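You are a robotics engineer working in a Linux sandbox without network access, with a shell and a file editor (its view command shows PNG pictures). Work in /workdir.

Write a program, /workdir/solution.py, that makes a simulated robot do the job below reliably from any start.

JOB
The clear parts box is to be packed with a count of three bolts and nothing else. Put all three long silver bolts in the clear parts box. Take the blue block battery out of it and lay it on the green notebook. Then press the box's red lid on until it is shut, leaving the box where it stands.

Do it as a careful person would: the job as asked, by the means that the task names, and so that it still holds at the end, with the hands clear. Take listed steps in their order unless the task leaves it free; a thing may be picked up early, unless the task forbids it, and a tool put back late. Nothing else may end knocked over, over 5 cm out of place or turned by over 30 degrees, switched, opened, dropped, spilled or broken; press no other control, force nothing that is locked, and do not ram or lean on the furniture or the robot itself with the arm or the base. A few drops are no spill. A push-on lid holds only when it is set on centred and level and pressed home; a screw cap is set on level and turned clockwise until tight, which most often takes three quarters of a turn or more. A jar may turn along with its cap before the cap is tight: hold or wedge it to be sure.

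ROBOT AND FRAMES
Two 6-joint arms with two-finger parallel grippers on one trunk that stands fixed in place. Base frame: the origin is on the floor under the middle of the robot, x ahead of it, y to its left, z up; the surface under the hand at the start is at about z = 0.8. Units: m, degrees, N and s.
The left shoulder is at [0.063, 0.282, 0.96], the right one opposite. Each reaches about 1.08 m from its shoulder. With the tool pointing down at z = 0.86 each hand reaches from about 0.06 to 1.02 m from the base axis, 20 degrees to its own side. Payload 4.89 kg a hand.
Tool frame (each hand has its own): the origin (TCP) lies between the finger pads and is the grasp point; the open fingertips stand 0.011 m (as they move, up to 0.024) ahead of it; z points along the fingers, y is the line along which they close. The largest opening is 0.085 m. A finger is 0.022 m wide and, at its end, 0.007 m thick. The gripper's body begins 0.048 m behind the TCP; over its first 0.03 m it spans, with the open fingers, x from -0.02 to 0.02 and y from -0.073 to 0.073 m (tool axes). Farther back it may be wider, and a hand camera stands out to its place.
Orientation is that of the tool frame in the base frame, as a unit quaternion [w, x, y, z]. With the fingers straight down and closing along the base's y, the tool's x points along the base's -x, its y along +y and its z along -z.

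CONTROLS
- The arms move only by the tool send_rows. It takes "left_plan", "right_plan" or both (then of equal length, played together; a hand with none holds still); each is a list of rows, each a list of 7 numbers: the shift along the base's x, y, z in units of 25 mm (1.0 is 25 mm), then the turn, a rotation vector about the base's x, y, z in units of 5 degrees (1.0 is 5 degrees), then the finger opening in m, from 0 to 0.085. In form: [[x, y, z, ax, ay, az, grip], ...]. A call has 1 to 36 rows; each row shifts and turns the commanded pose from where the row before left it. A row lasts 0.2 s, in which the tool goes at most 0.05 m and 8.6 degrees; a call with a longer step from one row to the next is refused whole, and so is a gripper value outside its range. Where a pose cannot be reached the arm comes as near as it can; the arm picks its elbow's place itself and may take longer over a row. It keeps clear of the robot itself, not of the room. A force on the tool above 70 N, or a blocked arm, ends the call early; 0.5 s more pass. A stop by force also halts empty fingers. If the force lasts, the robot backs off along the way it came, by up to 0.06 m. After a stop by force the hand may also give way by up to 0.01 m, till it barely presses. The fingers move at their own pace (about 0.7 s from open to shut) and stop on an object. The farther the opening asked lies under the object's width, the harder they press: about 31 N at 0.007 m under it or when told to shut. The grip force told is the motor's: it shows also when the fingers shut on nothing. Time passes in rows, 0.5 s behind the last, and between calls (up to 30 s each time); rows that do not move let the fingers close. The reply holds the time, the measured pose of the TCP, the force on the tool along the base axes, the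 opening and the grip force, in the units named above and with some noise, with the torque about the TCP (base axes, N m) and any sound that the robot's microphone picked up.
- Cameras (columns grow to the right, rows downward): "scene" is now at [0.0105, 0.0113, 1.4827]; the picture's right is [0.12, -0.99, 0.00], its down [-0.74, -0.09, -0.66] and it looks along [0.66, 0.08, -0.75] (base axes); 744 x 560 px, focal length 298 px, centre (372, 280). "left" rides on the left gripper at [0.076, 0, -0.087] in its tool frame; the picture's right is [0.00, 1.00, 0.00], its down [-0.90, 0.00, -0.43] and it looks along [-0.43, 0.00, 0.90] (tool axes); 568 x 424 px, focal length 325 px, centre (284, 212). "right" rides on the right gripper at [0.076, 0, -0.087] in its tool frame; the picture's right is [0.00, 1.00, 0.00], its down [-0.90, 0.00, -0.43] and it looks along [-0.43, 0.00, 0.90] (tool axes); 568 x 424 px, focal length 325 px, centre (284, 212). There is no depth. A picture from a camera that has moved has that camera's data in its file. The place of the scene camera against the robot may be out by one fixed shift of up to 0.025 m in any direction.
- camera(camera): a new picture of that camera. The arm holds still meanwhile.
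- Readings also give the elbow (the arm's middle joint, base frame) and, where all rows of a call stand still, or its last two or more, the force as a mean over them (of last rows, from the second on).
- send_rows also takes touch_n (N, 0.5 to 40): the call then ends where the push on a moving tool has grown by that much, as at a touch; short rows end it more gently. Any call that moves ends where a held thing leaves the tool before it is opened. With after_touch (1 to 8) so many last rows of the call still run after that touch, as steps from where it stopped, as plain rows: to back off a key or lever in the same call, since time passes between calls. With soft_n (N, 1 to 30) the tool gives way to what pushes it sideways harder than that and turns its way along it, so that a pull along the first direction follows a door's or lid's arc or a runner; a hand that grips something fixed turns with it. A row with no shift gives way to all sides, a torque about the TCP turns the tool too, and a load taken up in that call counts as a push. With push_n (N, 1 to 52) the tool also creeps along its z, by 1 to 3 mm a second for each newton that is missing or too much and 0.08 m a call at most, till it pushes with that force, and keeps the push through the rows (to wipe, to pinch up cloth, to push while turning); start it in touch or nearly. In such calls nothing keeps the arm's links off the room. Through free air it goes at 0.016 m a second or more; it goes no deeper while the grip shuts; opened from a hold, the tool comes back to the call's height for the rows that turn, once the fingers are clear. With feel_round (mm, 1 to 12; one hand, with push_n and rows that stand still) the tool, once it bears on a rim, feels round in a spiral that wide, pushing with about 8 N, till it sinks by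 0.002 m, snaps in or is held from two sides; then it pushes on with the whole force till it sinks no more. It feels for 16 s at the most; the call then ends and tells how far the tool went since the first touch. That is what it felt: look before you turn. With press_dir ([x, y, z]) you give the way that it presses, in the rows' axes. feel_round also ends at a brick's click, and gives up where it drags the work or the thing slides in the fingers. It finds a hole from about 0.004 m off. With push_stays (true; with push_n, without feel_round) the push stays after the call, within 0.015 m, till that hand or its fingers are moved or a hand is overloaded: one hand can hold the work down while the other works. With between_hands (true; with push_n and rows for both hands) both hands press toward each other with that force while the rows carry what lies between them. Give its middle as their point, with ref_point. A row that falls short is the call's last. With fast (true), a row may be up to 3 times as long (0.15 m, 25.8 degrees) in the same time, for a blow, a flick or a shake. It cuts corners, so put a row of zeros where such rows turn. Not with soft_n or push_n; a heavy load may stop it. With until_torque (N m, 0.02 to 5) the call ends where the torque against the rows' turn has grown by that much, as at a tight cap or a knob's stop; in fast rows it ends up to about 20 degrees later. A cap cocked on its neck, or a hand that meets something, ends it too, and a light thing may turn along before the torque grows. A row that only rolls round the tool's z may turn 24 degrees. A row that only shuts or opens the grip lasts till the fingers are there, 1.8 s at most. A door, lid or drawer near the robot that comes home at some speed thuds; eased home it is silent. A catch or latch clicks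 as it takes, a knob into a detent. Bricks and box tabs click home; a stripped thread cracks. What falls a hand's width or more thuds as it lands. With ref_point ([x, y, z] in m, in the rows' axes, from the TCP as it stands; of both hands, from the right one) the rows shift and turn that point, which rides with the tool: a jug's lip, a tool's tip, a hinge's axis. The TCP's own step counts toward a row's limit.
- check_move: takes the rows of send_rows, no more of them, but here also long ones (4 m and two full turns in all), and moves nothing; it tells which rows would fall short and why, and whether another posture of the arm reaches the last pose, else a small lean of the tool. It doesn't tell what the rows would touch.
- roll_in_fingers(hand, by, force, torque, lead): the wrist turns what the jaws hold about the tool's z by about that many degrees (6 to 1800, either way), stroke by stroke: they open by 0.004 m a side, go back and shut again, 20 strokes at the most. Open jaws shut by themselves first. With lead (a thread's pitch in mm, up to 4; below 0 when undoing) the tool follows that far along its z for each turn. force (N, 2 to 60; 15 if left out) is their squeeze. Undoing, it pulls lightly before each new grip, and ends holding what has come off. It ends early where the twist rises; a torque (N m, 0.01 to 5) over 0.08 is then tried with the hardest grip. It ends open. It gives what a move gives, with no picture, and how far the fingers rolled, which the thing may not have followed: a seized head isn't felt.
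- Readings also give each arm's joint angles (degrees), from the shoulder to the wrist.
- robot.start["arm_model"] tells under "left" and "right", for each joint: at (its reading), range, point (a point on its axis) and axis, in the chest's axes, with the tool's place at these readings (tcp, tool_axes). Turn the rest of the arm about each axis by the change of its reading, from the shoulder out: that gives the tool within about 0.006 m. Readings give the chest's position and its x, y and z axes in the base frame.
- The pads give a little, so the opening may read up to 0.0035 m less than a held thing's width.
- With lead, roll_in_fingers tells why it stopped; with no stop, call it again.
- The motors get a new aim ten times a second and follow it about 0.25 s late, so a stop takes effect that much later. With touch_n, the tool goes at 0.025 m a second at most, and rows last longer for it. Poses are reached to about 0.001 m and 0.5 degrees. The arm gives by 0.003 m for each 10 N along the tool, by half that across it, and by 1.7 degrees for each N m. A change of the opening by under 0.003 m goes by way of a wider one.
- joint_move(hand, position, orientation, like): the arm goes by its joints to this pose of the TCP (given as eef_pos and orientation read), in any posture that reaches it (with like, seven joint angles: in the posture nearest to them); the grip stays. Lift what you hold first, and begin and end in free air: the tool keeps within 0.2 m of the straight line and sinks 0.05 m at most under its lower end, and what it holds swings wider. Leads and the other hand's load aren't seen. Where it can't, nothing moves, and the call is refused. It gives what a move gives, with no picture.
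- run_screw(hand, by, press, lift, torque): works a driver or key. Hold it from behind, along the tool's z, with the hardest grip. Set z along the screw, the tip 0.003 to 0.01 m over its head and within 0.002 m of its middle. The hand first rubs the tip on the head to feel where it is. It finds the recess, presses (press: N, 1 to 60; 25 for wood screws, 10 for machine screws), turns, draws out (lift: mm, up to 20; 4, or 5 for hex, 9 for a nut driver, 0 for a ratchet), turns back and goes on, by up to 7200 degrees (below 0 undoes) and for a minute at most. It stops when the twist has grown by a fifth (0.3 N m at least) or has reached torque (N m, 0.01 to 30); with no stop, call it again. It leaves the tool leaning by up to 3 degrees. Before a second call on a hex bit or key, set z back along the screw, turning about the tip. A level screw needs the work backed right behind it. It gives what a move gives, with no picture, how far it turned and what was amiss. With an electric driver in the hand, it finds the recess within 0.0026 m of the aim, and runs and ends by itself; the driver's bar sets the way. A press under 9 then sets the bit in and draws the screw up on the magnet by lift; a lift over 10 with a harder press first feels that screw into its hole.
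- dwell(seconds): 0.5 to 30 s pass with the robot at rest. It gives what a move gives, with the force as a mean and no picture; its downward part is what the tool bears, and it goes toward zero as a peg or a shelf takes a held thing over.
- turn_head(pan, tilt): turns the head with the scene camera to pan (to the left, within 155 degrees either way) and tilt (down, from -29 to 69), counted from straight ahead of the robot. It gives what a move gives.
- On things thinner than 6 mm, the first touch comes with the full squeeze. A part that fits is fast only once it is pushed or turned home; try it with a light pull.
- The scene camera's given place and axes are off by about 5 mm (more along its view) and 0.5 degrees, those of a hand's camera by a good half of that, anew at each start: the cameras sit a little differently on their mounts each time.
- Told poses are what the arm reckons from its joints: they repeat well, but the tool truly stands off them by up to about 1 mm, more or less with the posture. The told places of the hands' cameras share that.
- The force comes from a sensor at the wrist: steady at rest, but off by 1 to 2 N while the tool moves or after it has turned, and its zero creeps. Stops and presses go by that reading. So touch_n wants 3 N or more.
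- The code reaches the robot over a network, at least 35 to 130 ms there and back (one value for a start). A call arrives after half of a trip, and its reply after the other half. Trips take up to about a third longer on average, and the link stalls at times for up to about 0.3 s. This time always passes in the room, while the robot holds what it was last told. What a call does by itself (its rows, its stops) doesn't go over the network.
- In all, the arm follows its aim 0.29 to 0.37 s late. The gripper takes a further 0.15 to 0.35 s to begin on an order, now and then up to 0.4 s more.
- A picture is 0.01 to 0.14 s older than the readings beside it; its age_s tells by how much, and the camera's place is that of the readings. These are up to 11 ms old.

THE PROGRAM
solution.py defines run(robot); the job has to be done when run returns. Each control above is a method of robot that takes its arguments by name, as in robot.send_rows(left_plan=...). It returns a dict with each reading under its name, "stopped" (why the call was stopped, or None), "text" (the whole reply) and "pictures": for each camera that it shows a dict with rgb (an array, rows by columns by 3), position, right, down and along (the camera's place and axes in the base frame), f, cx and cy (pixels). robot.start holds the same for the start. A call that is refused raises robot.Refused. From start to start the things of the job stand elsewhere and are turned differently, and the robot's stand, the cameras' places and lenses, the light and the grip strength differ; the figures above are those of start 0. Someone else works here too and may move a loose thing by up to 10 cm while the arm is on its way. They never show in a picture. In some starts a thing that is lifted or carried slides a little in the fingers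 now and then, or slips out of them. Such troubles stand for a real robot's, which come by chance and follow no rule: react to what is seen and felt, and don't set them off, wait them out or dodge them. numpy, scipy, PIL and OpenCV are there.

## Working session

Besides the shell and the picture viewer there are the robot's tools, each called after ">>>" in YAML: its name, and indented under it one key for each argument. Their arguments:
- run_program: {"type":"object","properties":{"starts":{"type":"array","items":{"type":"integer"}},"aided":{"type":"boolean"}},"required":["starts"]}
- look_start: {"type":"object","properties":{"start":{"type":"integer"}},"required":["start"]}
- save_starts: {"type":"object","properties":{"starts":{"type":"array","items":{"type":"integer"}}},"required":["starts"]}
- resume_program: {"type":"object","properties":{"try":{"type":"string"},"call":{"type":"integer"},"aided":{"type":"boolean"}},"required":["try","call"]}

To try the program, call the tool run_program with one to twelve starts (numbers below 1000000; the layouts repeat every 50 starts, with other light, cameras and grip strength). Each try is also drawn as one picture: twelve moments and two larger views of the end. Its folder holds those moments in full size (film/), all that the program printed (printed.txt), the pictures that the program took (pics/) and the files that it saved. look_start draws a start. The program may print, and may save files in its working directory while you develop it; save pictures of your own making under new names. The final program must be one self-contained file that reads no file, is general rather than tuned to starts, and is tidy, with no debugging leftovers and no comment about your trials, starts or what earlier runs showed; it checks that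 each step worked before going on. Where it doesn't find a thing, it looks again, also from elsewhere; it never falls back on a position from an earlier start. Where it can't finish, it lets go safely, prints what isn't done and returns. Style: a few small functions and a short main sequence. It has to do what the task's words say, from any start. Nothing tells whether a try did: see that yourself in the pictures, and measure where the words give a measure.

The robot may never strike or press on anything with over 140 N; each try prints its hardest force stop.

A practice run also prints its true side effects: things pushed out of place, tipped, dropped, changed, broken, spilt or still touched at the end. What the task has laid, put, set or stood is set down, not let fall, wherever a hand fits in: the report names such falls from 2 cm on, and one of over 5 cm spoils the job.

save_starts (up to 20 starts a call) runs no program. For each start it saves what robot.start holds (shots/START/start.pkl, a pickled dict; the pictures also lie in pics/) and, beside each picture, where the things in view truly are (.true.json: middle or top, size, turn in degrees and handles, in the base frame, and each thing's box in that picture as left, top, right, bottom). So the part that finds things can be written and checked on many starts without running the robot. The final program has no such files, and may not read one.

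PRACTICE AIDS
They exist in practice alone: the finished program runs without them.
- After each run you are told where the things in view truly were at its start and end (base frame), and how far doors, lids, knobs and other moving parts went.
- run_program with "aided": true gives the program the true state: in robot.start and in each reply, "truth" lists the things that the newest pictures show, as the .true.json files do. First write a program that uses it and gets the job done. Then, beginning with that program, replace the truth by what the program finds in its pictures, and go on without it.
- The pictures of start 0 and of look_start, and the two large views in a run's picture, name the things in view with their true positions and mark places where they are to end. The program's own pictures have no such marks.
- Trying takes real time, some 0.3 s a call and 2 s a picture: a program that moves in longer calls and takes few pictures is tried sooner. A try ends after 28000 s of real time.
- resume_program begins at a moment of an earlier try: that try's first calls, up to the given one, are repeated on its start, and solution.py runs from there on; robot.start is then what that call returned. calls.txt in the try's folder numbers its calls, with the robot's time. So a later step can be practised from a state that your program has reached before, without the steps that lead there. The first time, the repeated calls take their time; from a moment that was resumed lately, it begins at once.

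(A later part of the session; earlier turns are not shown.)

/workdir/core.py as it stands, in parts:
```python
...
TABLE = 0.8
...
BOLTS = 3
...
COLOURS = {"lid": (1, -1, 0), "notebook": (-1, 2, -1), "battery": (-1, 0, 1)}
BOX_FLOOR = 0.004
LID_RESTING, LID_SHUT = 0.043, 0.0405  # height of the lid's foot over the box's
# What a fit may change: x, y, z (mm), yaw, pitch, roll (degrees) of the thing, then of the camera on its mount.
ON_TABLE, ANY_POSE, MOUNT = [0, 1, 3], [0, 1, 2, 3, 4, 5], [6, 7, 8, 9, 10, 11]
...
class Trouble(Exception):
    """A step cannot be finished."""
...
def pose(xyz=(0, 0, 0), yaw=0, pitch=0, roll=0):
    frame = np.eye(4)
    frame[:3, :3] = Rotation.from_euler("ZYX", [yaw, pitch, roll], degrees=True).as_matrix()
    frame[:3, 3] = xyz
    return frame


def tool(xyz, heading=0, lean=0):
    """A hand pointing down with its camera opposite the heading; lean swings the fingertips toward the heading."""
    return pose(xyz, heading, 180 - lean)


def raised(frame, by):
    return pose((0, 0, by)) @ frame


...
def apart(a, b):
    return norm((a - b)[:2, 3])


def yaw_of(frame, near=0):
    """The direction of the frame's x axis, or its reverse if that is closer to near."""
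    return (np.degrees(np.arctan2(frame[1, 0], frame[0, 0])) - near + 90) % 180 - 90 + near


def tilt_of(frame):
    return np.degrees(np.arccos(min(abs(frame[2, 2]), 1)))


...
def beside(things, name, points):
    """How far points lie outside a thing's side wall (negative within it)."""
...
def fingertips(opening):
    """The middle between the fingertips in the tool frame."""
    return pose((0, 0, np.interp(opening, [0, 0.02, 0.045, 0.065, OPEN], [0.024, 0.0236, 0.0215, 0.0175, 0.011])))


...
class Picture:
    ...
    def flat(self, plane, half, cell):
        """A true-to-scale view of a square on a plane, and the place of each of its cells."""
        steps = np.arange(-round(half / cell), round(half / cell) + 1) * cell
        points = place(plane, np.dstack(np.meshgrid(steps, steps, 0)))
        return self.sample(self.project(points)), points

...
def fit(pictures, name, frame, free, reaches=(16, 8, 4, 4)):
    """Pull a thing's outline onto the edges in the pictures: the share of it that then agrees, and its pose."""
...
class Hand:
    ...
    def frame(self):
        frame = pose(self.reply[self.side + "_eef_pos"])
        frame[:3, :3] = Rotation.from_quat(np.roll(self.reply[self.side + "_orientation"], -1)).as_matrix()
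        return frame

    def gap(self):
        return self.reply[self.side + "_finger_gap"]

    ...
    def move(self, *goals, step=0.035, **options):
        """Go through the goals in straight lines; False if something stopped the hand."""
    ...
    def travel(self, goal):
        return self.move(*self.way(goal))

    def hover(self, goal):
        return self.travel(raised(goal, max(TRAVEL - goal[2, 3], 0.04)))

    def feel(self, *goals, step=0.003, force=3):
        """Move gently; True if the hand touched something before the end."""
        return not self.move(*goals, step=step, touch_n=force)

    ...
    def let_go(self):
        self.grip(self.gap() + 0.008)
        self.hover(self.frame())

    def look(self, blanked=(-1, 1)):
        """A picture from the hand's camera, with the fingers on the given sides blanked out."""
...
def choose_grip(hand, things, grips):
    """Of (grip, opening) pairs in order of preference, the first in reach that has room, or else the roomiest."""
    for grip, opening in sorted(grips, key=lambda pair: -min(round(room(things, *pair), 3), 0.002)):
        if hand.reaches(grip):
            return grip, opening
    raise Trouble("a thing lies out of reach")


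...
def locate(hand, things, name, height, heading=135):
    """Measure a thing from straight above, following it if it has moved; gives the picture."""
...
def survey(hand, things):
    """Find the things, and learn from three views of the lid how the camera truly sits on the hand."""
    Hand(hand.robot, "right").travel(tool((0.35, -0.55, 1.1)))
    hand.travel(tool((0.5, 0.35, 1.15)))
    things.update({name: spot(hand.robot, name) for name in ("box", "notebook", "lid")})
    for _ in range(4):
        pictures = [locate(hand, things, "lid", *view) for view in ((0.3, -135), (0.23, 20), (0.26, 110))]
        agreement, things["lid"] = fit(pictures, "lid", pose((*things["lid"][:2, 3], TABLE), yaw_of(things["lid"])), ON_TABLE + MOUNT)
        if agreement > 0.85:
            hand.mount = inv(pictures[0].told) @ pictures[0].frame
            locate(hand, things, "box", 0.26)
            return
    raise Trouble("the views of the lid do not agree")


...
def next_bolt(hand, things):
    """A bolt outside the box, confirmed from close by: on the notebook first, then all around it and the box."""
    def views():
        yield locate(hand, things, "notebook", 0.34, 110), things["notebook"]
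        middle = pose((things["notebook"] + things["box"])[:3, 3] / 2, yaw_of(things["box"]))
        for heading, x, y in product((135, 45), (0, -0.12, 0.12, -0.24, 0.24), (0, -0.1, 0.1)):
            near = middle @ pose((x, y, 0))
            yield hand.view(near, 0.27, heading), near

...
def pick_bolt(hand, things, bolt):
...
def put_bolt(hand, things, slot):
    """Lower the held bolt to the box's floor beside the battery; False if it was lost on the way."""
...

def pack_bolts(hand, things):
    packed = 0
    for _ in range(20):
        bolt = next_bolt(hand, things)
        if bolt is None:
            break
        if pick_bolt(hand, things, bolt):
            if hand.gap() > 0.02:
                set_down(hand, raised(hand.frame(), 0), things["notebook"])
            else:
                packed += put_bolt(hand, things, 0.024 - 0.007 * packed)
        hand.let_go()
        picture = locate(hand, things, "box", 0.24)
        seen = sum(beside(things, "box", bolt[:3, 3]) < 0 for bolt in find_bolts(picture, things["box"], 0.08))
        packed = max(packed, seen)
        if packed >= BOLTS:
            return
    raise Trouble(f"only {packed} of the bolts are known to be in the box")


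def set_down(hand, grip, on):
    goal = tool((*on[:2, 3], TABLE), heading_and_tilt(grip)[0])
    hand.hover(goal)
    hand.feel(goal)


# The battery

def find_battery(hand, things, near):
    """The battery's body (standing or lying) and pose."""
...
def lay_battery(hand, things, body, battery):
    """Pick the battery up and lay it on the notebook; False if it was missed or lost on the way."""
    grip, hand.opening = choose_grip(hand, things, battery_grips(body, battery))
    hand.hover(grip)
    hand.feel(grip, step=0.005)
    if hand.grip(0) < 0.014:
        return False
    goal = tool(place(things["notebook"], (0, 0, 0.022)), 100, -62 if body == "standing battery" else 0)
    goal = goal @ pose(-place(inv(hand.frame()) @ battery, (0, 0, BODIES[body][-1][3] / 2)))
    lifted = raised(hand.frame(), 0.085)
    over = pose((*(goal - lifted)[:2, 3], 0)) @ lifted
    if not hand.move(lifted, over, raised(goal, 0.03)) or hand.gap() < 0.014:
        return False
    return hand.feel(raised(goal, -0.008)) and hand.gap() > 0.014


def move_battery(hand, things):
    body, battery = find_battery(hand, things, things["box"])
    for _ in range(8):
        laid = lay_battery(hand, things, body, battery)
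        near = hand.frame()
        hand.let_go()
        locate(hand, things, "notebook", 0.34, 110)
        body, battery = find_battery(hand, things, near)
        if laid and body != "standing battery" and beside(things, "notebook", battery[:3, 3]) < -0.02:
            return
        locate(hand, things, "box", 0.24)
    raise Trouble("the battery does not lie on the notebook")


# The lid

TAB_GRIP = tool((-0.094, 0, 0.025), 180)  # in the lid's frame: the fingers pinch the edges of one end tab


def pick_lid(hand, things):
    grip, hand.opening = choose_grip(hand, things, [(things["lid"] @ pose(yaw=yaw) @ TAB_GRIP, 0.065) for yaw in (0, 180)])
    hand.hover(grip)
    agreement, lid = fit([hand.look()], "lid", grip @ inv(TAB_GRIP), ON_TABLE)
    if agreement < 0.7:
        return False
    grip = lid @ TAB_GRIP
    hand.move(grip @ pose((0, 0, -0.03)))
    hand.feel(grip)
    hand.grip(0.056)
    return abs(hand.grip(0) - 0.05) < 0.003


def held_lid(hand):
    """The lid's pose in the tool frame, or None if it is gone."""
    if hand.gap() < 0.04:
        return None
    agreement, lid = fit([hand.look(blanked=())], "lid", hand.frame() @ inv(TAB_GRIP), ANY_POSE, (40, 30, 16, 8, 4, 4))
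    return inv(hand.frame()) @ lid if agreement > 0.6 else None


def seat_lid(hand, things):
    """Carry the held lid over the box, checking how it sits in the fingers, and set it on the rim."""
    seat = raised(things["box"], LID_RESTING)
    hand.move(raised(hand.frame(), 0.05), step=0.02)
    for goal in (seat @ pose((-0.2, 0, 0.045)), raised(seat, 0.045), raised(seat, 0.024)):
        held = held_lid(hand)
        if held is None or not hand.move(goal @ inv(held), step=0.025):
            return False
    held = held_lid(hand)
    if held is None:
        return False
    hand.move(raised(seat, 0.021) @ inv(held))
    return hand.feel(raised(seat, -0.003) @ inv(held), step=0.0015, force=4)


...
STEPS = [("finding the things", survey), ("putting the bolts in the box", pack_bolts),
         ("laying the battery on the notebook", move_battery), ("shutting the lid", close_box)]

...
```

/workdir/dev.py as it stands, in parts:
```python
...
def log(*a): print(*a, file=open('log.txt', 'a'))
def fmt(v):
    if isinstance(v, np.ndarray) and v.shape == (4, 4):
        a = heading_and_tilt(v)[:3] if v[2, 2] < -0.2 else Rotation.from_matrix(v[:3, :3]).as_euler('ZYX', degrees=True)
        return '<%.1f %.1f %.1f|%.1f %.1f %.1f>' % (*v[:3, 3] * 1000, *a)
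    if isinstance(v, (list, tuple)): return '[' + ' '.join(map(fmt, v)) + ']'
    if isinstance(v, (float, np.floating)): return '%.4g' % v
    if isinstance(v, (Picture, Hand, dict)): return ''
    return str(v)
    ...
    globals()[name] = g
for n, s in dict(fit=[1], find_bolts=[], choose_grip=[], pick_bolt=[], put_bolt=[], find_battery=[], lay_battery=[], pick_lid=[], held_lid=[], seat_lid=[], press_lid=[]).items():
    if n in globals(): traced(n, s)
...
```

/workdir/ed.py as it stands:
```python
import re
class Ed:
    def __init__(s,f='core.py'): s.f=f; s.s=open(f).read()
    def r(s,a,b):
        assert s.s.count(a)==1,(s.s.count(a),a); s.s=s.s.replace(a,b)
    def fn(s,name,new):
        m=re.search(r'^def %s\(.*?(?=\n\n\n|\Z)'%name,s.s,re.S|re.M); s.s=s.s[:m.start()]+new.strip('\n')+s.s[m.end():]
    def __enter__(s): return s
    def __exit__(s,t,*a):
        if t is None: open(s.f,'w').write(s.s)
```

```bash
cd /workdir && f=runs/014_start3/log.txt; n=$(grep -n RESULT $f | head -1 | cut -d: -f1); sed -n "$((n-12)),$((n+16))p" $f | grep -v "look #" | cut -c1-150; echo; grep -B9 RESULT $f | grep -E " move| feel|RESULT" | cut -c1-130 | tail -32;  grep -B12 "RESULT nopick" $f | cut -c1-130
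```

```text
  t64 move <900.4 80.7 912.5|-134.7 -0.5 -0.5> err [-8.1 -7.2 21.3] gap 0.0499 F [-0. -0. -1.]  
      TRUE lid [0.968, 0.148, 0.907] -135.0 1
fit lid -> [1 <967.7 148.1 888.4|45.1 -0.3 -0.8>]
held_lid -> <95.3 0.1 24.0|-179.8 -0.1 0.3>
  t65 move <906.7 88.0 888.1|-134.2 -0.5 0.0> err [-2.1 -0.  -0.5] gap 0.0499 F [ 0.  0. -1.]  
  t69 feel <909.5 88.2 866.4|-134.7 0.1 0.0> err [0.7 0.2 1.8] gap 0.0499 F [-1. -0.  1.] TOUCH 
      TRUE block battery [0.952, 0.131, 0.828] -135.0 0
      TRUE lid [0.977, 0.155, 0.861] -135.0 0
fit lid -> [1 <976.6 156.1 842.3|45.1 -0.3 0.1>]
held_lid -> <95.5 -0.1 24.2|-179.8 0.0 0.2>
RESULT 0 0 0 True <0.7 -0.5 42.5|-0.1 -0.4 0.1> <1.0 -0.4 42.3|-0.1 -0.3 0.1> None
  t70 move <908.1 88.2 873.5|-134.8 -0.0 0.1> err [ -1.4   0.  -42.9] gap 0.0499 F [ 0.  0. -1.]  
  t74 move <622.5 -248.6 839.7|-134.7 -0.5 0.0> err [ 0.  -0.4  0.9] gap 0.0499 F [-0. -0.  0.]  
  t76 feel <622.4 -248.1 824.3|-134.5 -0.3 -0.4> err [-0.1  0.1  1.5] gap 0.0499 F [-0.  0.  1.] TOUCH 
  grip 0.0579 -> 0.058 F [-0.  0.  0.]  
  t79 move <622.6 -248.1 910.6|-134.5 -0.7 0.1> err [ 0.1 -0.3  0.6] gap 0.058 F [ 0.  0. -0.]  
  t81 move <653.4 -216.4 1006.2|-134.9 10.6 -10.6> err [-0.  -0.  -0.1] gap 0.0853 F [-0. -0. -1.]  
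      TRUE long bolt [0.693, -0.008, 0.816] 127.0 90
      TRUE clear parts box [0.886, 0.05, 0.83] -136.0 0
      TRUE long bolt [0.757, -0.085, 0.816] 128.0 90
      TRUE long bolt [0.756, 0.044, 0.816] 127.0 90
      TRUE block battery [0.86, 0.024, 0.828] -136.0 0
      TRUE notebook [0.751, -0.026, 0.806] -141.0 0
      TRUE lid [0.689, -0.181, 0.825] -135.0 4
fit lid -> [1 <689.6 -180.4 806.0|45.4 -3.8 -0.2>]
  t84 move <927.3 138.4 987.3|-160.1 5.1 -14.3> err [-0.6  0.1  1. ] gap 0.0853 F [-0. -0. -1.]  

RESULT 0 0 0 True <0.7 -0.5 42.5|-0.1 -0.4 0.1> <1.0 -0.4 42.3|-0.1 -0.3 0.1> None
  t116 move <818.7 -17.0 889.0|-135.2 -0.5 0.7> err [-0.  -0.4 -0.3] gap 0.0499 F [0. 0. 0.]  
  t120 feel <818.7 -16.9 866.5|-135.1 0.0 0.3> err [-0.  -0.3  1.2] gap 0.0499 F [-1.  0.  3.]  
RESULT 0 0.8 0 False <0.7 -0.1 41.8|0.1 -0.3 0.1> <0.6 -0.1 42.1|0.0 -0.3 -0.0> None
  t151 move <818.0 -17.1 890.0|-136.2 -0.4 0.8> err [ 0.5 -0.2  0.2] gap 0.0499 F [0. 0. 0.]  
  t156 feel <818.2 -17.2 866.5|-136.1 -0.1 0.5> err [ 0.7 -0.3  0.7] gap 0.0499 F [-0. -0. -0.]  
RESULT 0 -0.8 0 False <-0.4 -0.8 41.1|-0.1 -0.2 0.2> <-0.0 -0.8 46.3|-0.2 -3.7 0.3> None
  t186 move <817.3 -15.9 890.2|-135.6 -0.4 0.6> err [-0.4  0.4 -0.4] gap 0.0499 F [0. 0. 1.]  
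  t190 feel <817.9 -16.6 867.5|-135.6 -0.4 -0.0> err [ 0.2 -0.3  0.9] gap 0.0499 F [0. 0. 3.]  
RESULT 0 0 0.8 False <0.1 0.2 41.2|-0.1 -0.2 -0.1> <-0.0 0.3 42.0|-0.1 -0.3 -0.1> None
  t208 move <624.5 -248.9 910.8|-133.4 2.9 -2.9> err [0.3 1.1 0.8] gap 0.0651 F [1. 0. 0.]  
  t209 move <622.0 -251.4 854.6|-133.4 2.5 -2.8> err [ 0.  -0.2 -0. ] gap 0.0648 F [0. 0. 0.]  
  t212 feel <622.4 -250.9 825.1|-133.4 2.4 -2.9> err [-1.1 -1.1  0.4] gap 0.0648 F [-1.  0.  0.]  
RESULT nopick
  t239 move <819.3 -16.5 890.2|-135.7 -0.4 0.6> err [-0.1 -0.7  0.2] gap 0.0499 F [-0.  0. -0.]  
  t242 feel <819.5 -16.3 876.3|-135.6 -0.4 0.4> err [ 0.1 -0.5 10.3] gap 0.0499 F [0. 0. 1.] TOUCH 
RESULT 0 1.6 0 True <1.3 -0.5 50.1|-0.0 0.1 -0.1> <1.2 -0.7 50.3|-0.1 0.1 -0.0> None
  t273 move <816.8 -19.3 888.5|-135.4 -0.5 -0.1> err [ 0.3 -0.7 -1. ] gap 0.0499 F [ 0. -1.  0.]  
  t276 feel <816.9 -19.4 873.1|-135.3 -0.4 -0.0> err [ 0.4 -0.8  7.6] gap 0.0499 F [-1.  0.  0.] TOUCH 
RESULT 0 -1.6 0 True <-1.8 -0.8 47.7|-0.0 -0.1 0.2> <-1.4 -0.8 54.1|0.0 -4.3 0.1> None
  t307 move <817.0 -16.1 889.3|-135.3 -0.3 0.2> err [ 0.  -0.7 -0.7] gap 0.0499 F [ 0. -1.  0.]  
  t310 feel <817.1 -16.3 875.6|-135.8 -0.5 -0.6> err [ 0.1 -0.9  9.6] gap 0.0499 F [-0.  1.  0.] TOUCH 
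RESULT 0 0 1.6 True <-0.5 0.1 49.9|-0.3 -0.2 -0.5> <-0.4 0.3 50.0|-0.3 -0.3 -0.5> None
  t342 move <818.0 -19.0 888.2|-135.4 -0.7 0.3> err [-0.  -0.1 -0.3] gap 0.0499 F [ 0. -0.  0.]  
  t345 feel <818.2 -19.0 874.8|-136.0 -0.3 0.4> err [ 0.2 -0.1 10.3] gap 0.0499 F [0. 0. 1.] TOUCH 
RESULT 0 0 -1.6 True <0.1 -2.3 50.5|-0.4 -0.1 0.3> <0.1 -2.2 50.6|-0.4 -0.2 0.1> None
  t375 move <814.8 -16.5 888.5|-136.0 -0.0 0.4> err [-0.6 -0.8 -0.7] gap 0.0499 F [ 0. -0.  0.]  
  t378 feel <815.4 -16.3 873.0|-136.0 -0.3 0.4> err [ 0.  -0.6  7.8] gap 0.0499 F [-1.  0.  0.] TOUCH 
RESULT 0 0 2.6 True <-0.4 2.2 47.8|0.1 0.0 -0.4> <0.0 2.4 54.2|0.1 -4.2 -0.1> None
  t410 move <820.1 -18.7 888.9|-135.4 -0.9 0.4> err [ 0.4  0.  -0.7] gap 0.0499 F [ 0.  0. -0.]  
  t412 feel <820.1 -18.7 875.5|-135.5 -0.5 0.5> err [0.4 0.  9.9] gap 0.0499 F [-0. -0.  0.] TOUCH 
RESULT 0 0 -2.6 True <0.3 -2.7 50.0|0.1 -0.0 -0.1> <0.3 -2.6 50.7|0.1 -0.1 -0.2> None
  t204 move <849.8 12.3 986.1|-135.0 10.6 -10.5> err [ 0.2 -1.2 -0.2] gap 0.0853 F [-0.  0. -1.]  
  look #33 view<locate
fit box -> [0.984 <885.2 49.2 800.0|44.5 0.0 0.0>]
choose_grip -> [<624.2 -250.0 824.7|-133.5 2.6 -2.8> 0.065]
  t208 move <624.5 -248.9 910.8|-133.4 2.9 -2.9> err [0.3 1.1 0.8] gap 0.0651 F [1. 0. 0.]  
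  look #34 pick_lid<g
fit lid -> [1 <689.4 -180.7 806.0|46.4 -3.9 -0.3>]
  t209 move <622.0 -251.4 854.6|-133.4 2.5 -2.8> err [ 0.  -0.2 -0. ] gap 0.0648 F [0. 0. 0.]  
  t212 feel <622.4 -250.9 825.1|-133.4 2.4 -2.9> err [-1.1 -1.1  0.4] gap 0.0648 F [-1.  0.  0.]  
  grip 0.0560 -> 0.0561 F [-0.  0. -0.]  
  grip 0.0000 -> 0.0 F [-0.  0.  0.]  
pick_lid -> False
RESULT nopick
```

```bash
cd /workdir && python3 - <<'E'
from ed import Ed
with Ed() as e:
    e.r('''            if self.reply["stopped"]:
                return False
        return True
''','''            if self.reply["stopped"]:
                return False
        return norm((self.frame() - goals[-1])[:3, 3]) < 0.006
''')
    e.fn('held_lid','''
def held_lid(hand, held):
    """The lid's pose in the tool frame, measured anew; None if the lid is gone."""
    if hand.gap() < 0.04:
        return None
    agreement, lid = fit([hand.look(blanked=())], "lid", hand.frame() @ held, ANY_POSE, (40, 30, 16, 8, 4, 4))
    return inv(hand.frame()) @ lid if agreement > 0.6 else None
''')
E
cat > e.py <<'E'


SEATING = [(-3, 0, -9, -3, 0), (-3, 0, 0, -3, 0), (3, 0, 0, -3, 0), (3, 0, 5, 0, 0), (2.5, -3, 5, 0, 4), (2.5, -3, 10, 0, 4), (2.5, 3, 10, 0, 4), (2.5, 3, 14, 0, 0), (2.5, 2, 21, 0, 0)]
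def experiment(robot):
    hand, things = Hand(robot, "left"), {}
    survey(hand, things)
    rs = np.random.RandomState(1)
    for off, lean in [(0.0825, 6), (0.081, 12), (0.080, 6), (0.079, 18)]:
        locate(hand, things, "box", 0.29, -135)
        locate(hand, things, "lid", 0.31, -135)
        home = things["lid"]
        G = tool((-off, 0, 0.003 + 0.022 * np.sin(np.radians(lean)) * 0.8), 180, -lean) @ pose((-0.011, 0, 0)) @ inv(fingertips(0.05))
        grip = home @ G
        hand.opening = 0.065
        hand.travel(raised(grip, 0.03)); hand.feel(grip)
        for o in (0.056, 0.052, 0): hand.grip(o)
        hand.move(raised(hand.frame(), 0.05), step=0.02)
        held = held_lid(hand, inv(G))
        if held is None:
            log('RESULT nopick', off, lean); hand.let_go(); continue
        log('RESULT grip', off, lean, fmt(G @ held))
        rim = raised(things["box"], 0.0603)
        hand.move(rim @ pose((-0.2, 0, 0.03)) @ inv(held), raised(rim, 0.03) @ inv(held), step=0.025)
        for dx, dy in [(0, 0), (1.5, 1.5), (-1.5, 1.5), (1.5, -1.5), (-1.5, -1.5)]:
            way = [rim @ pose(((x + dx) / 1000, (y + dy) / 1000, 0), 0, p, r) @ pose((0, 0, -d / 1000)) @ inv(held) for x, y, d, p, r in SEATING]
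            hand.move(way[0], step=0.005)
            t = hand.feel(*way[1:], step=0.0025, force=4)
            h2 = held_lid(hand, held)
            if h2 is None: break
            lid = hand.frame() @ h2
            log('RESULT', dx, dy, t, fmt(inv(rim) @ hand.frame() @ held), fmt(inv(rim) @ lid), fmt(G @ h2), hand.reply.get('heard'))
            held = h2
            if lid[2, 3] < 0.845: rim = pose((*lid[:2, 3], 0.8603), yaw_of(lid))
            hand.move(raised(hand.frame(), 0.035), step=0.01)
        else:
            hand.move(raised(home, 0.09) @ inv(h2), raised(home, 0.015) @ inv(h2))
            hand.feel(raised(home, -0.001) @ inv(h2))
        hand.let_go()
E
cat core.py dev.py e.py > solution.py
```

```text
(no output)
```

>>> run_program:
  starts: [3]
  aided: true

```text
start 3: the program ran to its end; ended at 360 s after 189 calls; force stops 0; side effects: tub was pushed out of place; picture: runs/015_start3/film.png
truly, at the start (base frame, m): long bolt middle [0.712, 0.001, 0.817], turned 136.0 degrees; clear parts box middle [0.976, 0.156, 0.83], turned -135.0 degrees; long bolt middle [0.784, -0.069, 0.817], turned 136.0 degrees; long bolt middle [0.768, 0.058, 0.817], turned 136.0 degrees; block battery middle [0.951, 0.131, 0.828], turned -135.0 degrees; notebook middle [0.777, -0.006, 0.806], turned -134.0 degrees; hand brush middle [0.568, -0.133, 0.818], turned -132.0 degrees; lid middle [0.689, -0.18, 0.818], turned -135.0 degrees; pliers middle [0.744, -0.291, 0.808], turned -143.0 degrees
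truly, at the end (base frame, m): clear parts box middle [0.983, 0.231, 0.83], turned -134.0 degrees; block battery middle [0.958, 0.204, 0.828], turned -134.0 degrees; notebook middle [0.777, -0.006, 0.806], turned -134.0 degrees; lid middle [0.692, -0.18, 0.818], turned -135.0 degrees; hand brush middle [0.568, -0.133, 0.818], turned -132.0 degrees; pliers middle [0.744, -0.291, 0.808], turned -143.0 degrees; insulating tape middle [0.75, -0.467, 0.809], turned -135.0 degrees; black fan lead middle [0.907, -0.333, 0.802]; cross screwdriver middle [0.894, -0.145, 0.815], turned -131.0 degrees; top tool cabinet drawer middle [0.705, -0.14, 0.537], slid to 0.0 (shut 0.0, open 0.315)
truly, parts that move: fan rotor turns from 0 (shut) to 360 (open) degrees: 0 at the start, 0 to 0 on the way, 0 at the end; top tool cabinet drawer slides from 0 (shut) to 315 (open) mm: 0 at the start, 0 to 0 on the way, 0 at the end; second tool cabinet drawer slides from 0 (shut) to 315 (open) mm: 0 at the start, 0 to 0 on the way, 0 at the end
```

```bash
cd /workdir; grep -E "RESULT|cpu" runs/015_start3/log.txt | cut -c1-170
```

```text
RESULT grip 0.0825 6 <1.4 0.3 -0.1|-0.1 0.1 1.2>
RESULT 0 0 True <3.5 4.4 -17.9|-0.0 -0.2 -0.6> <3.5 4.9 -17.2|0.2 -0.8 -0.9> <1.4 0.8 0.7|0.1 -0.5 1.0> None
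RESULT 1.5 1.5 True <4.9 4.0 -17.5|0.0 -0.4 0.0> <5.0 3.5 -17.8|-0.1 -0.4 0.1> <1.4 0.4 0.3|0.1 -0.5 1.0> None
RESULT -1.5 1.5 True <1.3 4.1 -18.0|0.3 -0.4 -0.2> <1.2 4.7 -18.0|0.4 -0.4 -0.2> <1.4 0.9 0.3|0.1 -0.5 1.0> None
RESULT 1.5 -1.5 True <4.4 0.1 -17.9|0.0 -0.3 -0.1> <4.4 -0.3 -17.8|-0.1 -0.3 -0.1> <1.3 0.6 0.4|0.0 -0.5 1.0> None
RESULT -1.5 -1.5 True <1.3 -0.5 -18.2|-0.1 -0.1 -0.0> <1.4 -0.1 -18.2|0.0 -0.1 -0.1> <1.4 1.0 0.4|0.2 -0.6 0.9> None
RESULT grip 0.081 12 <-0.8 0.3 1.5|-0.2 0.1 1.0>
RESULT 0 0 True <2.2 3.1 -17.6|0.1 -0.2 -0.0> <2.3 3.2 -17.6|0.2 -0.5 -0.4> <-0.6 0.3 1.5|-0.2 -0.2 0.6> None
RESULT 1.5 1.5 True <4.6 3.7 -17.6|0.0 -0.3 0.1> <4.5 3.3 -18.0|-0.0 -0.2 -0.1> <-0.8 -0.1 1.1|-0.2 -0.1 0.4> None
RESULT -1.5 1.5 True <1.5 4.2 -18.1|-0.0 -0.3 -0.2> <1.5 4.7 -17.7|-0.0 -0.3 -0.0> <-0.8 0.4 1.6|-0.2 -0.1 0.6> None
RESULT 1.5 -1.5 True <4.7 0.5 -17.6|-0.1 -0.0 0.1> <4.6 0.0 -18.0|-0.0 -0.1 0.0> <-0.9 -0.1 1.1|-0.2 -0.2 0.5> None
RESULT -1.5 -1.5 True <1.8 0.1 -18.3|0.0 -0.1 0.0> <1.8 0.3 -17.8|0.1 -0.4 0.2> <-0.9 0.1 1.7|-0.1 -0.5 0.7> None
RESULT grip 0.08 6 <0.9 -0.1 1.2|-0.3 0.1 0.4>
RESULT 0 0 True <3.3 3.2 -17.6|0.3 -0.3 -0.1> <3.1 3.3 -17.9|0.4 -0.3 -0.2> <0.8 -0.0 0.9|-0.2 0.1 0.3> None
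RESULT 1.5 1.5 True <4.4 3.3 -18.3|-0.1 -0.3 0.2> <4.3 3.3 -18.0|-0.1 -0.3 0.2> <0.6 0.0 1.2|-0.2 -0.0 0.3> None
RESULT -1.5 1.5 True <1.7 3.5 -18.4|-0.3 -0.0 0.1> <2.0 3.4 -17.9|-0.4 -0.2 -0.1> <0.9 -0.0 1.6|-0.3 -0.1 0.1> None
RESULT 1.5 -1.5 True <3.9 0.7 -17.8|-0.1 -0.2 -0.2> <3.6 0.8 -18.3|-0.1 -0.2 -0.1> <0.6 0.1 1.2|-0.2 -0.2 0.3> None
RESULT -1.5 -1.5 True <1.6 1.0 -18.3|-0.0 -0.2 -0.1> <1.5 0.9 -18.0|-0.0 -0.3 -0.0> <0.5 0.0 1.5|-0.2 -0.2 0.3> None
RESULT grip 0.079 18 <-0.2 0.8 0.8|0.3 0.2 0.1>
RESULT 0 0 True <3.0 2.5 -17.5|-0.1 -0.2 0.1> <2.5 2.4 -17.7|-0.1 -0.3 -0.2> <-0.7 0.7 0.6|0.3 0.1 -0.1> None
RESULT 1.5 1.5 True <4.9 3.8 -17.7|0.2 -0.3 0.1> <5.4 3.9 -17.7|0.3 -0.4 0.2> <-0.2 0.8 0.6|0.5 0.1 -0.0> None
RESULT -1.5 1.5 True <1.7 3.3 -18.1|-0.0 -0.2 -0.0> <1.3 3.3 -17.8|-0.1 -0.1 0.1> <-0.6 0.8 0.9|0.4 0.1 0.1> None
RESULT 1.5 -1.5 True <4.5 0.8 -17.6|0.1 0.0 -0.1> <4.8 0.9 -17.8|0.0 -0.0 -0.2> <-0.3 0.9 0.7|0.4 0.1 -0.0> None
RESULT -1.5 -1.5 True <2.3 0.8 -17.9|0.0 0.0 -0.1> <2.1 0.7 -17.9|0.1 -0.1 -0.2> <-0.5 0.8 0.7|0.4 -0.0 -0.1> None
cpu 8 shots 39
```

```bash
cd /workdir && python3 - <<'E'
from ed import Ed
with Ed() as e:
    i=e.s.index('# The lid\n'); j=e.s.index('STEPS = ')
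    e.s=e.s[:i]+'''# The lid

# In the lid's frame: the fingers pinch the side edges of one end tab, the hand leaning back for reach.
TAB_GRIP = tool((-0.081, 0, 0.0065), 180, -12) @ pose((-0.011, 0, 0)) @ inv(fingertips(0.05))
# The lid's way onto the rim: x, y, depth (mm), pitch, roll. The near tab and then one long side dip
# first and are drawn against the wall, which centres the lid on the box before it goes level.
SEATING = [(-3, 0, -9, -3, 0), (-3, 0, 0, -3, 0), (3, 0, 0, -3, 0), (3, 0, 5, 0, 0), (2.5, -3, 5, 0, 4),
           (2.5, -3, 10, 0, 4), (2.5, 3, 10, 0, 4), (2.5, 3, 14, 0, 0), (0, 0, 14, 0, 0), (0, 0, 22, 0, 0)]


def pick_lid(hand, things):
    """Pinch the lid by an end tab; False if it has moved meanwhile or was missed."""
    grips = [(things["lid"] @ pose(yaw=yaw) @ TAB_GRIP, 0.065) for yaw in (0, 180)]
    grip, hand.opening = choose_grip(hand, things, grips)
    hand.hover(grip)
    agreement, lid = fit([hand.look()], "lid", grip @ inv(TAB_GRIP), ON_TABLE)
    if agreement < 0.7:
        return False
    hand.feel(lid @ raised(TAB_GRIP, 0.03), step=0.005)
    hand.feel(lid @ TAB_GRIP)
    for opening in (0.056, 0.052, 0):
        hand.grip(opening)
    return abs(hand.gap() - 0.05) < 0.003


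def carry_lid(hand, held, goals):
    """Bring the lid to each goal, measuring after each how it sits in the tool frame; None if it is lost."""
    for goal in goals:
        if held is None or not hand.move(goal @ inv(held), step=0.025) or hand.gap() < 0.04:
            return None
        agreement, lid = fit([hand.look(blanked=())], "lid", hand.frame() @ held, ANY_POSE, (40, 30, 16, 8, 4, 4))
        if agreement > 0.6:
            held = inv(hand.frame()) @ lid
    return held


def seated(things, lid):
    on_box = inv(things["box"]) @ lid
    return norm(on_box[:2, 3]) < 0.008 and tilt_of(on_box) < 2 and abs(on_box[2, 3] - LID_RESTING) < 0.003


def set_lid_on(hand, things, rest):
    """Set the held lid on the box, or back at its resting place if it will not seat."""
    rim, lid = raised(things["box"], RIM), hand.frame() @ inv(TAB_GRIP)
    over, near = raised(rim, 0.03), rim @ pose((-0.2, 0, 0.035))
    way = [raised(lid, max(near[2, 3] - lid[2, 3], 0.04))] + [near] * int(apart(lid, rim) > 0.22) + [over]
    held = carry_lid(hand, inv(TAB_GRIP), way)
    if held is None:
        return
    first, *others = [rim @ pose((x / 1000, y / 1000, 0), 0, pitch, roll) @ pose((0, 0, -depth / 1000)) @ inv(held)
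                      for x, y, depth, pitch, roll in SEATING]
    hand.move(first, step=0.005)
    touched = hand.feel(*others, step=0.0025, force=4)
    if touched and seated(things, hand.frame() @ held):
        return
    held = carry_lid(hand, held, [raised(hand.frame() @ held, 0.05), near, raised(rest, 0.07)])
    if held is not None:
        hand.feel(raised(rest, -0.005) @ inv(held), step=0.005)


def press_lid(hand, things):
    """Press the lid's middle with the shut fingers; True if it snapped."""
    goal = things["lid"] @ tool((0, 0, 0.023), 90, -15) @ pose((-0.011, 0, 0)) @ inv(fingertips(0))
    hand.opening = 0
    hand.travel(raised(goal, 0.02))
    hand.feel(raised(goal, -0.016), step=0.002, force=35)
    snapped = "snap" in str(hand.reply.get("heard"))
    hand.hover(goal)
    return snapped


def close_box(hand, things):
    rest, snapped, presses = things["lid"], False, 0
    for _ in range(12):
        locate(hand, things, "lid", 0.33, -135)
        if seated(things, things["lid"]):
            if snapped or presses > 1 and things["lid"][2, 3] < TABLE + LID_RESTING - 0.001:
                return
            snapped, presses = press_lid(hand, things), presses + 1
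            continue
        if apart(things["lid"], things["box"]) > 0.14:
            locate(hand, things, "box", 0.29, -135)
        if pick_lid(hand, things):
            set_lid_on(hand, things, rest)
            things["lid"] = hand.frame() @ inv(TAB_GRIP)
        hand.let_go()
    raise Trouble("the lid did not snap shut")


'''+e.s[j:]
    e.r('''BOX_FLOOR = 0.004
LID_RESTING, LID_SHUT = 0.043, 0.0405  # height of the lid's foot over the box's
''','''BOX_FLOOR, RIM = 0.004, 0.0603
LID_RESTING = 0.0425  # height of the lid's tabs over the table when it is set on; pressed home it is 2 mm lower
''')
    e.r('''("shutting the lid", close_box)]''','''("shutting the lid", close_box),
         ("checking the battery", lambda hand, things: move_battery(hand, things, laid=True))]''')
    e.fn('move_battery','''
def move_battery(hand, things, laid=False):
    near = things["notebook" if laid else "box"]
    for _ in range(8):
        locate(hand, things, "notebook" if laid else "box", 0.33)
        body, battery = find_battery(hand, things, near)
        if laid and body != "standing battery" and beside(things, "notebook", battery[:3, 3]) < -0.02:
            return
        laid, near = lay_battery(hand, things, body, battery), hand.frame()
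        hand.let_go()
    raise Trouble("the battery does not lie on the notebook")
''')
    e.r('raised(goal, -0.008)) and','raised(goal, -0.012)) and')
    e.fn('pack_bolts','''
def lay_aside(hand, things):
    """Set a bolt that is held end to end on the notebook, where it can be taken across."""
    goal = pose((*(things["notebook"] - hand.frame())[:2, 3], 0)) @ hand.frame()
    if hand.move(goal):
        hand.feel(raised(goal, TABLE - goal[2, 3]), step=0.005)


def box_floor(hand, things):
    """The brightness of the box's floor, millimetre by millimetre."""
    view, _ = locate(hand, things, "box", 0.24).flat(raised(things["box"], BOX_FLOOR + 0.003), 0.068, 0.001)
    floor = np.log(np.nan_to_num(view[35:-35]).mean(2) + 15)
    return floor - np.median(floor)


def pack_bolts(hand, things):
    floor, put, fallen_in = box_floor(hand, things), 0, 0
    for _ in range(20):
        bolt = next_bolt(hand, things) if put < BOLTS else None
        if bolt is None:
            break
        held = pick_bolt(hand, things, bolt)
        if held and hand.gap() > 0.02:
            held = lay_aside(hand, things)
        delivered = bool(held) and put_bolt(hand, things, 0.024 - 0.007 * put)
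        hand.let_go()
        before, floor = floor, box_floor(hand, things)
        change = np.maximum(floor - cv2.dilate(before, None), cv2.erode(before, None) - floor)
        put, fallen_in = put + delivered, fallen_in + (not delivered and np.sum(change > 0.05) > 40)
        log("CHANGE", delivered, np.sum(change > 0.05))
    if bolt is not None or put + fallen_in < BOLTS:
        raise Trouble(f"only {put + fallen_in} of the {BOLTS} bolts are in the box")
''')
    i=e.s.index('def set_down'); j=e.s.index('# The battery\n'); e.s=e.s[:i]+e.s[j:]
    e.r('''            locate(hand, things, "box", 0.26)
''','')
    e.r('''        for heading, x, y in product((135, 45), (0, -0.12, 0.12, -0.24, 0.24), (0, -0.1, 0.1)):
            near = middle @ pose((x, y, 0))''','''        for (y, heading), x in product(((0, 135), (-0.1, 45), (0.07, 90)), (0, 0.12, -0.12, 0.24, -0.24)):
            near = middle @ pose((x, y, 0))''')
with Ed('dev.py') as e:
    e.r("held_lid=[], seat_lid=[]","carry_lid=[], seated=[1]")
E
cat core.py dev.py > solution.py; cat > sum.sh <<'E'
#!/bin/bash
for d in "$@"; do echo "== $d"; grep -E "^(pick_|put_|lay_|press_|seated|find_batt|CHANGE|cpu|RESULT)|SLIP|stopped" runs/$d/log.txt | sed -E 's/ err .* gap/ gap/; s/_bolt -> True//; s/ -> True/+/' | cut -c1-100 | tr '\n' ';'; echo; cat runs/$d/printed.txt | tail -3; done
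E
chmod +x sum.sh
```

```text
(no output)
```

>>> run_program:
  starts: [1,2,7]
  aided: true

```text
start 1: the program ran to its end; ended at 316 s after 199 calls; force stops 0; side effects: none; picture: runs/016_start1/film.png
truly, at the start (base frame, m): long bolt middle [0.725, 0.105, 0.817], turned 40.0 degrees; clear parts box middle [0.905, 0.156, 0.83], turned -135.0 degrees; long bolt middle [0.648, 0.042, 0.817], turned 40.0 degrees; long bolt middle [0.776, 0.044, 0.817], turned 40.0 degrees; block battery middle [0.88, 0.131, 0.828], turned -135.0 degrees; notebook middle [0.711, 0.042, 0.806], turned 130.0 degrees; lid middle [0.619, -0.18, 0.818], turned -135.0 degrees; pliers middle [0.673, -0.291, 0.808], turned -143.0 degrees; hand brush middle [0.498, -0.133, 0.818], turned -132.0 degrees; cross screwdriver middle [0.824, -0.145, 0.815], turned -131.0 degrees; insulating tape middle [0.679, -0.467, 0.809], turned -135.0 degrees; black fan lead middle [0.836, -0.333, 0.802]
truly, at the end (base frame, m): clear parts box middle [0.906, 0.158, 0.83], turned -135.0 degrees; block battery middle [0.71, 0.04, 0.822], turned -170.0 degrees; notebook middle [0.711, 0.041, 0.806], turned 130.0 degrees; lid middle [0.906, 0.158, 0.859], turned -135.0 degrees; cross screwdriver middle [0.824, -0.145, 0.815], turned -131.0 degrees; hand brush middle [0.498, -0.133, 0.818], turned -132.0 degrees; spare servo middle [0.962, -0.049, 0.821], turned -150.0 degrees; pliers middle [0.673, -0.291, 0.808], turned -143.0 degrees; spare servo middle [1.039, -0.049, 0.821], turned -110.0 degrees; insulating tape middle [0.679, -0.467, 0.809], turned -135.0 degrees; burnt out servo middle [1.015, -0.131, 0.82], turned -127.0 degrees
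truly, parts that move: fan rotor turns from 0 (shut) to 360 (open) degrees: 0 at the start, 0 to 0 on the way, 0 at the end; top tool cabinet drawer slides from 0 (shut) to 315 (open) mm: 0 at the start, 0 to 0 on the way, 0 at the end; second tool cabinet drawer slides from 0 (shut) to 315 (open) mm: 0 at the start, 0 to 0 on the way, 0 at the end

start 2: the program ran to its end; ended at 242 s after 158 calls; force stops 0; side effects: none; picture: runs/016_start2/film.png
truly, at the start (base frame, m): long bolt middle [0.688, 0.025, 0.817], turned 134.0 degrees; clear parts box middle [0.976, 0.156, 0.83], turned -135.0 degrees; long bolt middle [0.746, 0.08, 0.817], turned 134.0 degrees; block battery middle [0.951, 0.131, 0.828], turned -135.0 degrees; notebook middle [0.752, 0.016, 0.806], turned -136.0 degrees; hand brush middle [0.568, -0.133, 0.818], turned -132.0 degrees; lid middle [0.689, -0.18, 0.818], turned -135.0 degrees; pliers middle [0.744, -0.291, 0.808], turned -143.0 degrees; insulating tape middle [0.75, -0.467, 0.809], turned -135.0 degrees
truly, at the end (base frame, m): clear parts box middle [0.978, 0.161, 0.83], turned -135.0 degrees; block battery middle [0.751, 0.016, 0.822], turned 10.0 degrees; notebook middle [0.752, 0.016, 0.806], turned -136.0 degrees; lid middle [0.978, 0.161, 0.859], turned -135.0 degrees; cross screwdriver middle [0.894, -0.145, 0.815], turned -131.0 degrees; hand brush middle [0.568, -0.133, 0.818], turned -132.0 degrees; spare servo middle [1.032, -0.049, 0.821], turned -150.0 degrees; pliers middle [0.744, -0.291, 0.808], turned -143.0 degrees
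truly, parts that move: top tool cabinet drawer slides from 0 (shut) to 315 (open) mm: 0 at the start, 0 to 0 on the way, 0 at the end; upper arm link turns from 15 (shut) to 165 (open) degrees: 42.8 at the start, 42.8 to 42.8 on the way, 42.8 at the end; fan rotor turns from 0 (shut) to 360 (open) degrees: 0 at the start, 0 to 0 on the way, 0 at the end; second tool cabinet drawer slides from 0 (shut) to 315 (open) mm: 0 at the start, 0 to 0 on the way, 0 at the end

start 7: the program ran to its end; ended at 357 s after 239 calls; force stops 0; side effects: none; picture: runs/016_start7/film.png
truly, at the start (base frame, m): long bolt middle [0.672, 0.035, 0.817], turned 141.0 degrees; clear parts box middle [0.905, 0.156, 0.83], turned -135.0 degrees; long bolt middle [0.749, -0.028, 0.817], turned 141.0 degrees; long bolt middle [0.722, 0.097, 0.817], turned 141.0 degrees; block battery middle [0.88, 0.131, 0.828], turned -135.0 degrees; notebook middle [0.737, 0.034, 0.806], turned -129.0 degrees; lid middle [0.619, -0.18, 0.818], turned -135.0 degrees; hand brush middle [0.498, -0.133, 0.818], turned -132.0 degrees; pliers middle [0.673, -0.291, 0.808], turned -143.0 degrees; insulating tape middle [0.679, -0.467, 0.809], turned -135.0 degrees; cross screwdriver middle [0.824, -0.145, 0.815], turned -131.0 degrees; black fan lead middle [0.836, -0.333, 0.802]
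truly, at the end (base frame, m): clear parts box middle [0.906, 0.155, 0.83], turned -135.0 degrees; block battery middle [0.734, 0.035, 0.822], turned 10.0 degrees; notebook middle [0.737, 0.034, 0.806], turned -129.0 degrees; lid middle [0.906, 0.155, 0.859], turned -135.0 degrees; cross screwdriver middle [0.824, -0.145, 0.815], turned -131.0 degrees; spare servo middle [0.962, -0.049, 0.821], turned -150.0 degrees; hand brush middle [0.498, -0.133, 0.818], turned -132.0 degrees; pliers middle [0.673, -0.291, 0.808], turned -143.0 degrees; spare servo middle [1.039, -0.049, 0.821], turned -110.0 degrees; burnt out servo middle [1.015, -0.131, 0.82], turned -127.0 degrees; insulating tape middle [0.679, -0.467, 0.809], turned -135.0 degrees
truly, parts that move: fan rotor turns from 0 (shut) to 360 (open) degrees: 0 at the start, 0 to 0 on the way, 0 at the end; top tool cabinet drawer slides from 0 (shut) to 315 (open) mm: 0 at the start, 0 to 0 on the way, 0 at the end; upper arm link turns from 15 (shut) to 165 (open) degrees: 42.8 at the start, 42.8 to 42.8 on the way, 42.8 at the end; second tool cabinet drawer slides from 0 (shut) to 315 (open) mm: 0 at the start, 0 to 0 on the way, 0 at the end
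```

```bash
cd /workdir; ./sum.sh 016_start{1,2,7}
```

```text
== 016_start1
pick_bolt -> False;CHANGE False 291;pick;put;CHANGE True 530;pick;put;CHANGE True 687;pick;put;CHANGE True 505;find_battery -> [standing battery <880.8 131.6 804.0|44.8 0.0 0.0>];lay_battery+;find_battery -> [standing battery <710.9 37.6 813.0|-79.9 0.0 0.0>];lay_battery -> False;find_battery -> [flat battery <707.5 43.1 813.0|-80.2 0.0 0.0>];lay_battery+;find_battery -> [flat battery <709.0 41.1 813.0|-80.1 0.0 0.0>];seated <618.0 -180.9 799.9|44.7 0.2 -0.5> -> False;pick_lid+;seated <905.9 156.4 842.9|44.5 -0.4 -0.4>+;seated <905.6 156.5 841.9|44.6 0.0 -0.2>+;press_lid+;seated <905.9 157.4 841.3|44.4 0.1 -0.3>+;find_battery -> [flat battery <709.1 41.3 813.0|-80.1 0.0 0.0>];cpu 13 shots 40;
== 016_start2
pick;put;CHANGE True 967;pick;put;CHANGE True 513;pick;put;CHANGE True 649;find_battery -> [standing battery <953.6 135.9 804.0|44.7 0.0 0.0>];lay_battery+;find_battery -> [flat battery <751.9 14.7 813.0|-79.8 0.0 0.0>];seated <690.8 -179.6 799.1|44.9 -0.2 -1.1> -> False;pick_lid+;seated <979.4 161.1 843.1|45.0 -0.7 0.0>+;seated <979.5 161.2 841.4|45.0 -0.4 -1.2>+;press_lid+;seated <979.5 161.5 840.3|45.0 -0.4 -1.1>+;find_battery -> [flat battery <752.2 14.7 813.0|-79.8 0.0 0.0>];cpu 10 shots 32;
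== 016_start7
pick;  t47 move <847.5 136.3 914.2|136.1 -10.5 -10.0> gap 0.0 F [-0. -1.  2.] SLIP ;put_bolt -> False;CHANGE False 71;pick_bolt -> False;CHANGE False 43;pick;put;CHANGE True 520;pick;put;CHANGE True 553;pick;put;CHANGE True 564;find_battery -> [standing battery <880.0 130.9 804.0|44.8 0.0 0.0>];lay_battery+;find_battery -> [flat battery <734.9 33.5 813.0|-80.3 0.0 0.0>];seated <618.5 -180.5 799.3|44.9 0.3 -0.6> -> False;pick_lid+;  t226 move <550.3 -247.9 920.2|-134.9 7.8 -8.6> gap 0.0 F [ 0. -0. -0.] SLIP ;seated <622.2 -177.0 799.3|44.4 0.1 -0.3> -> False;pick_lid+;  t250 move <553.2 -244.2 919.8|-135.8 8.1 -9.0> gap 0.0 F [-0.  0. -1.] SLIP ;seated <626.7 -172.7 799.3|43.6 0.0 -0.5> -> False;pick_lid+;  t276 move <561.0 -233.9 921.0|-136.7 7.7 -8.8> gap 0.0 F [-1.  0.  0.] SLIP ;seated <623.8 -176.1 799.3|31.8 0.4 0.2> -> False;pick_lid+;seated <906.0 155.3 843.3|44.8 -0.5 0.0>+;seated <905.9 154.8 841.7|44.9 0.2 -0.2>+;press_lid+;seated <906.0 154.4 840.4|44.9 0.0 -0.4>+;find_battery -> [flat battery <734.7 33.6 813.0|-80.2 0.0 0.0>];cpu 14 shots 48;
```

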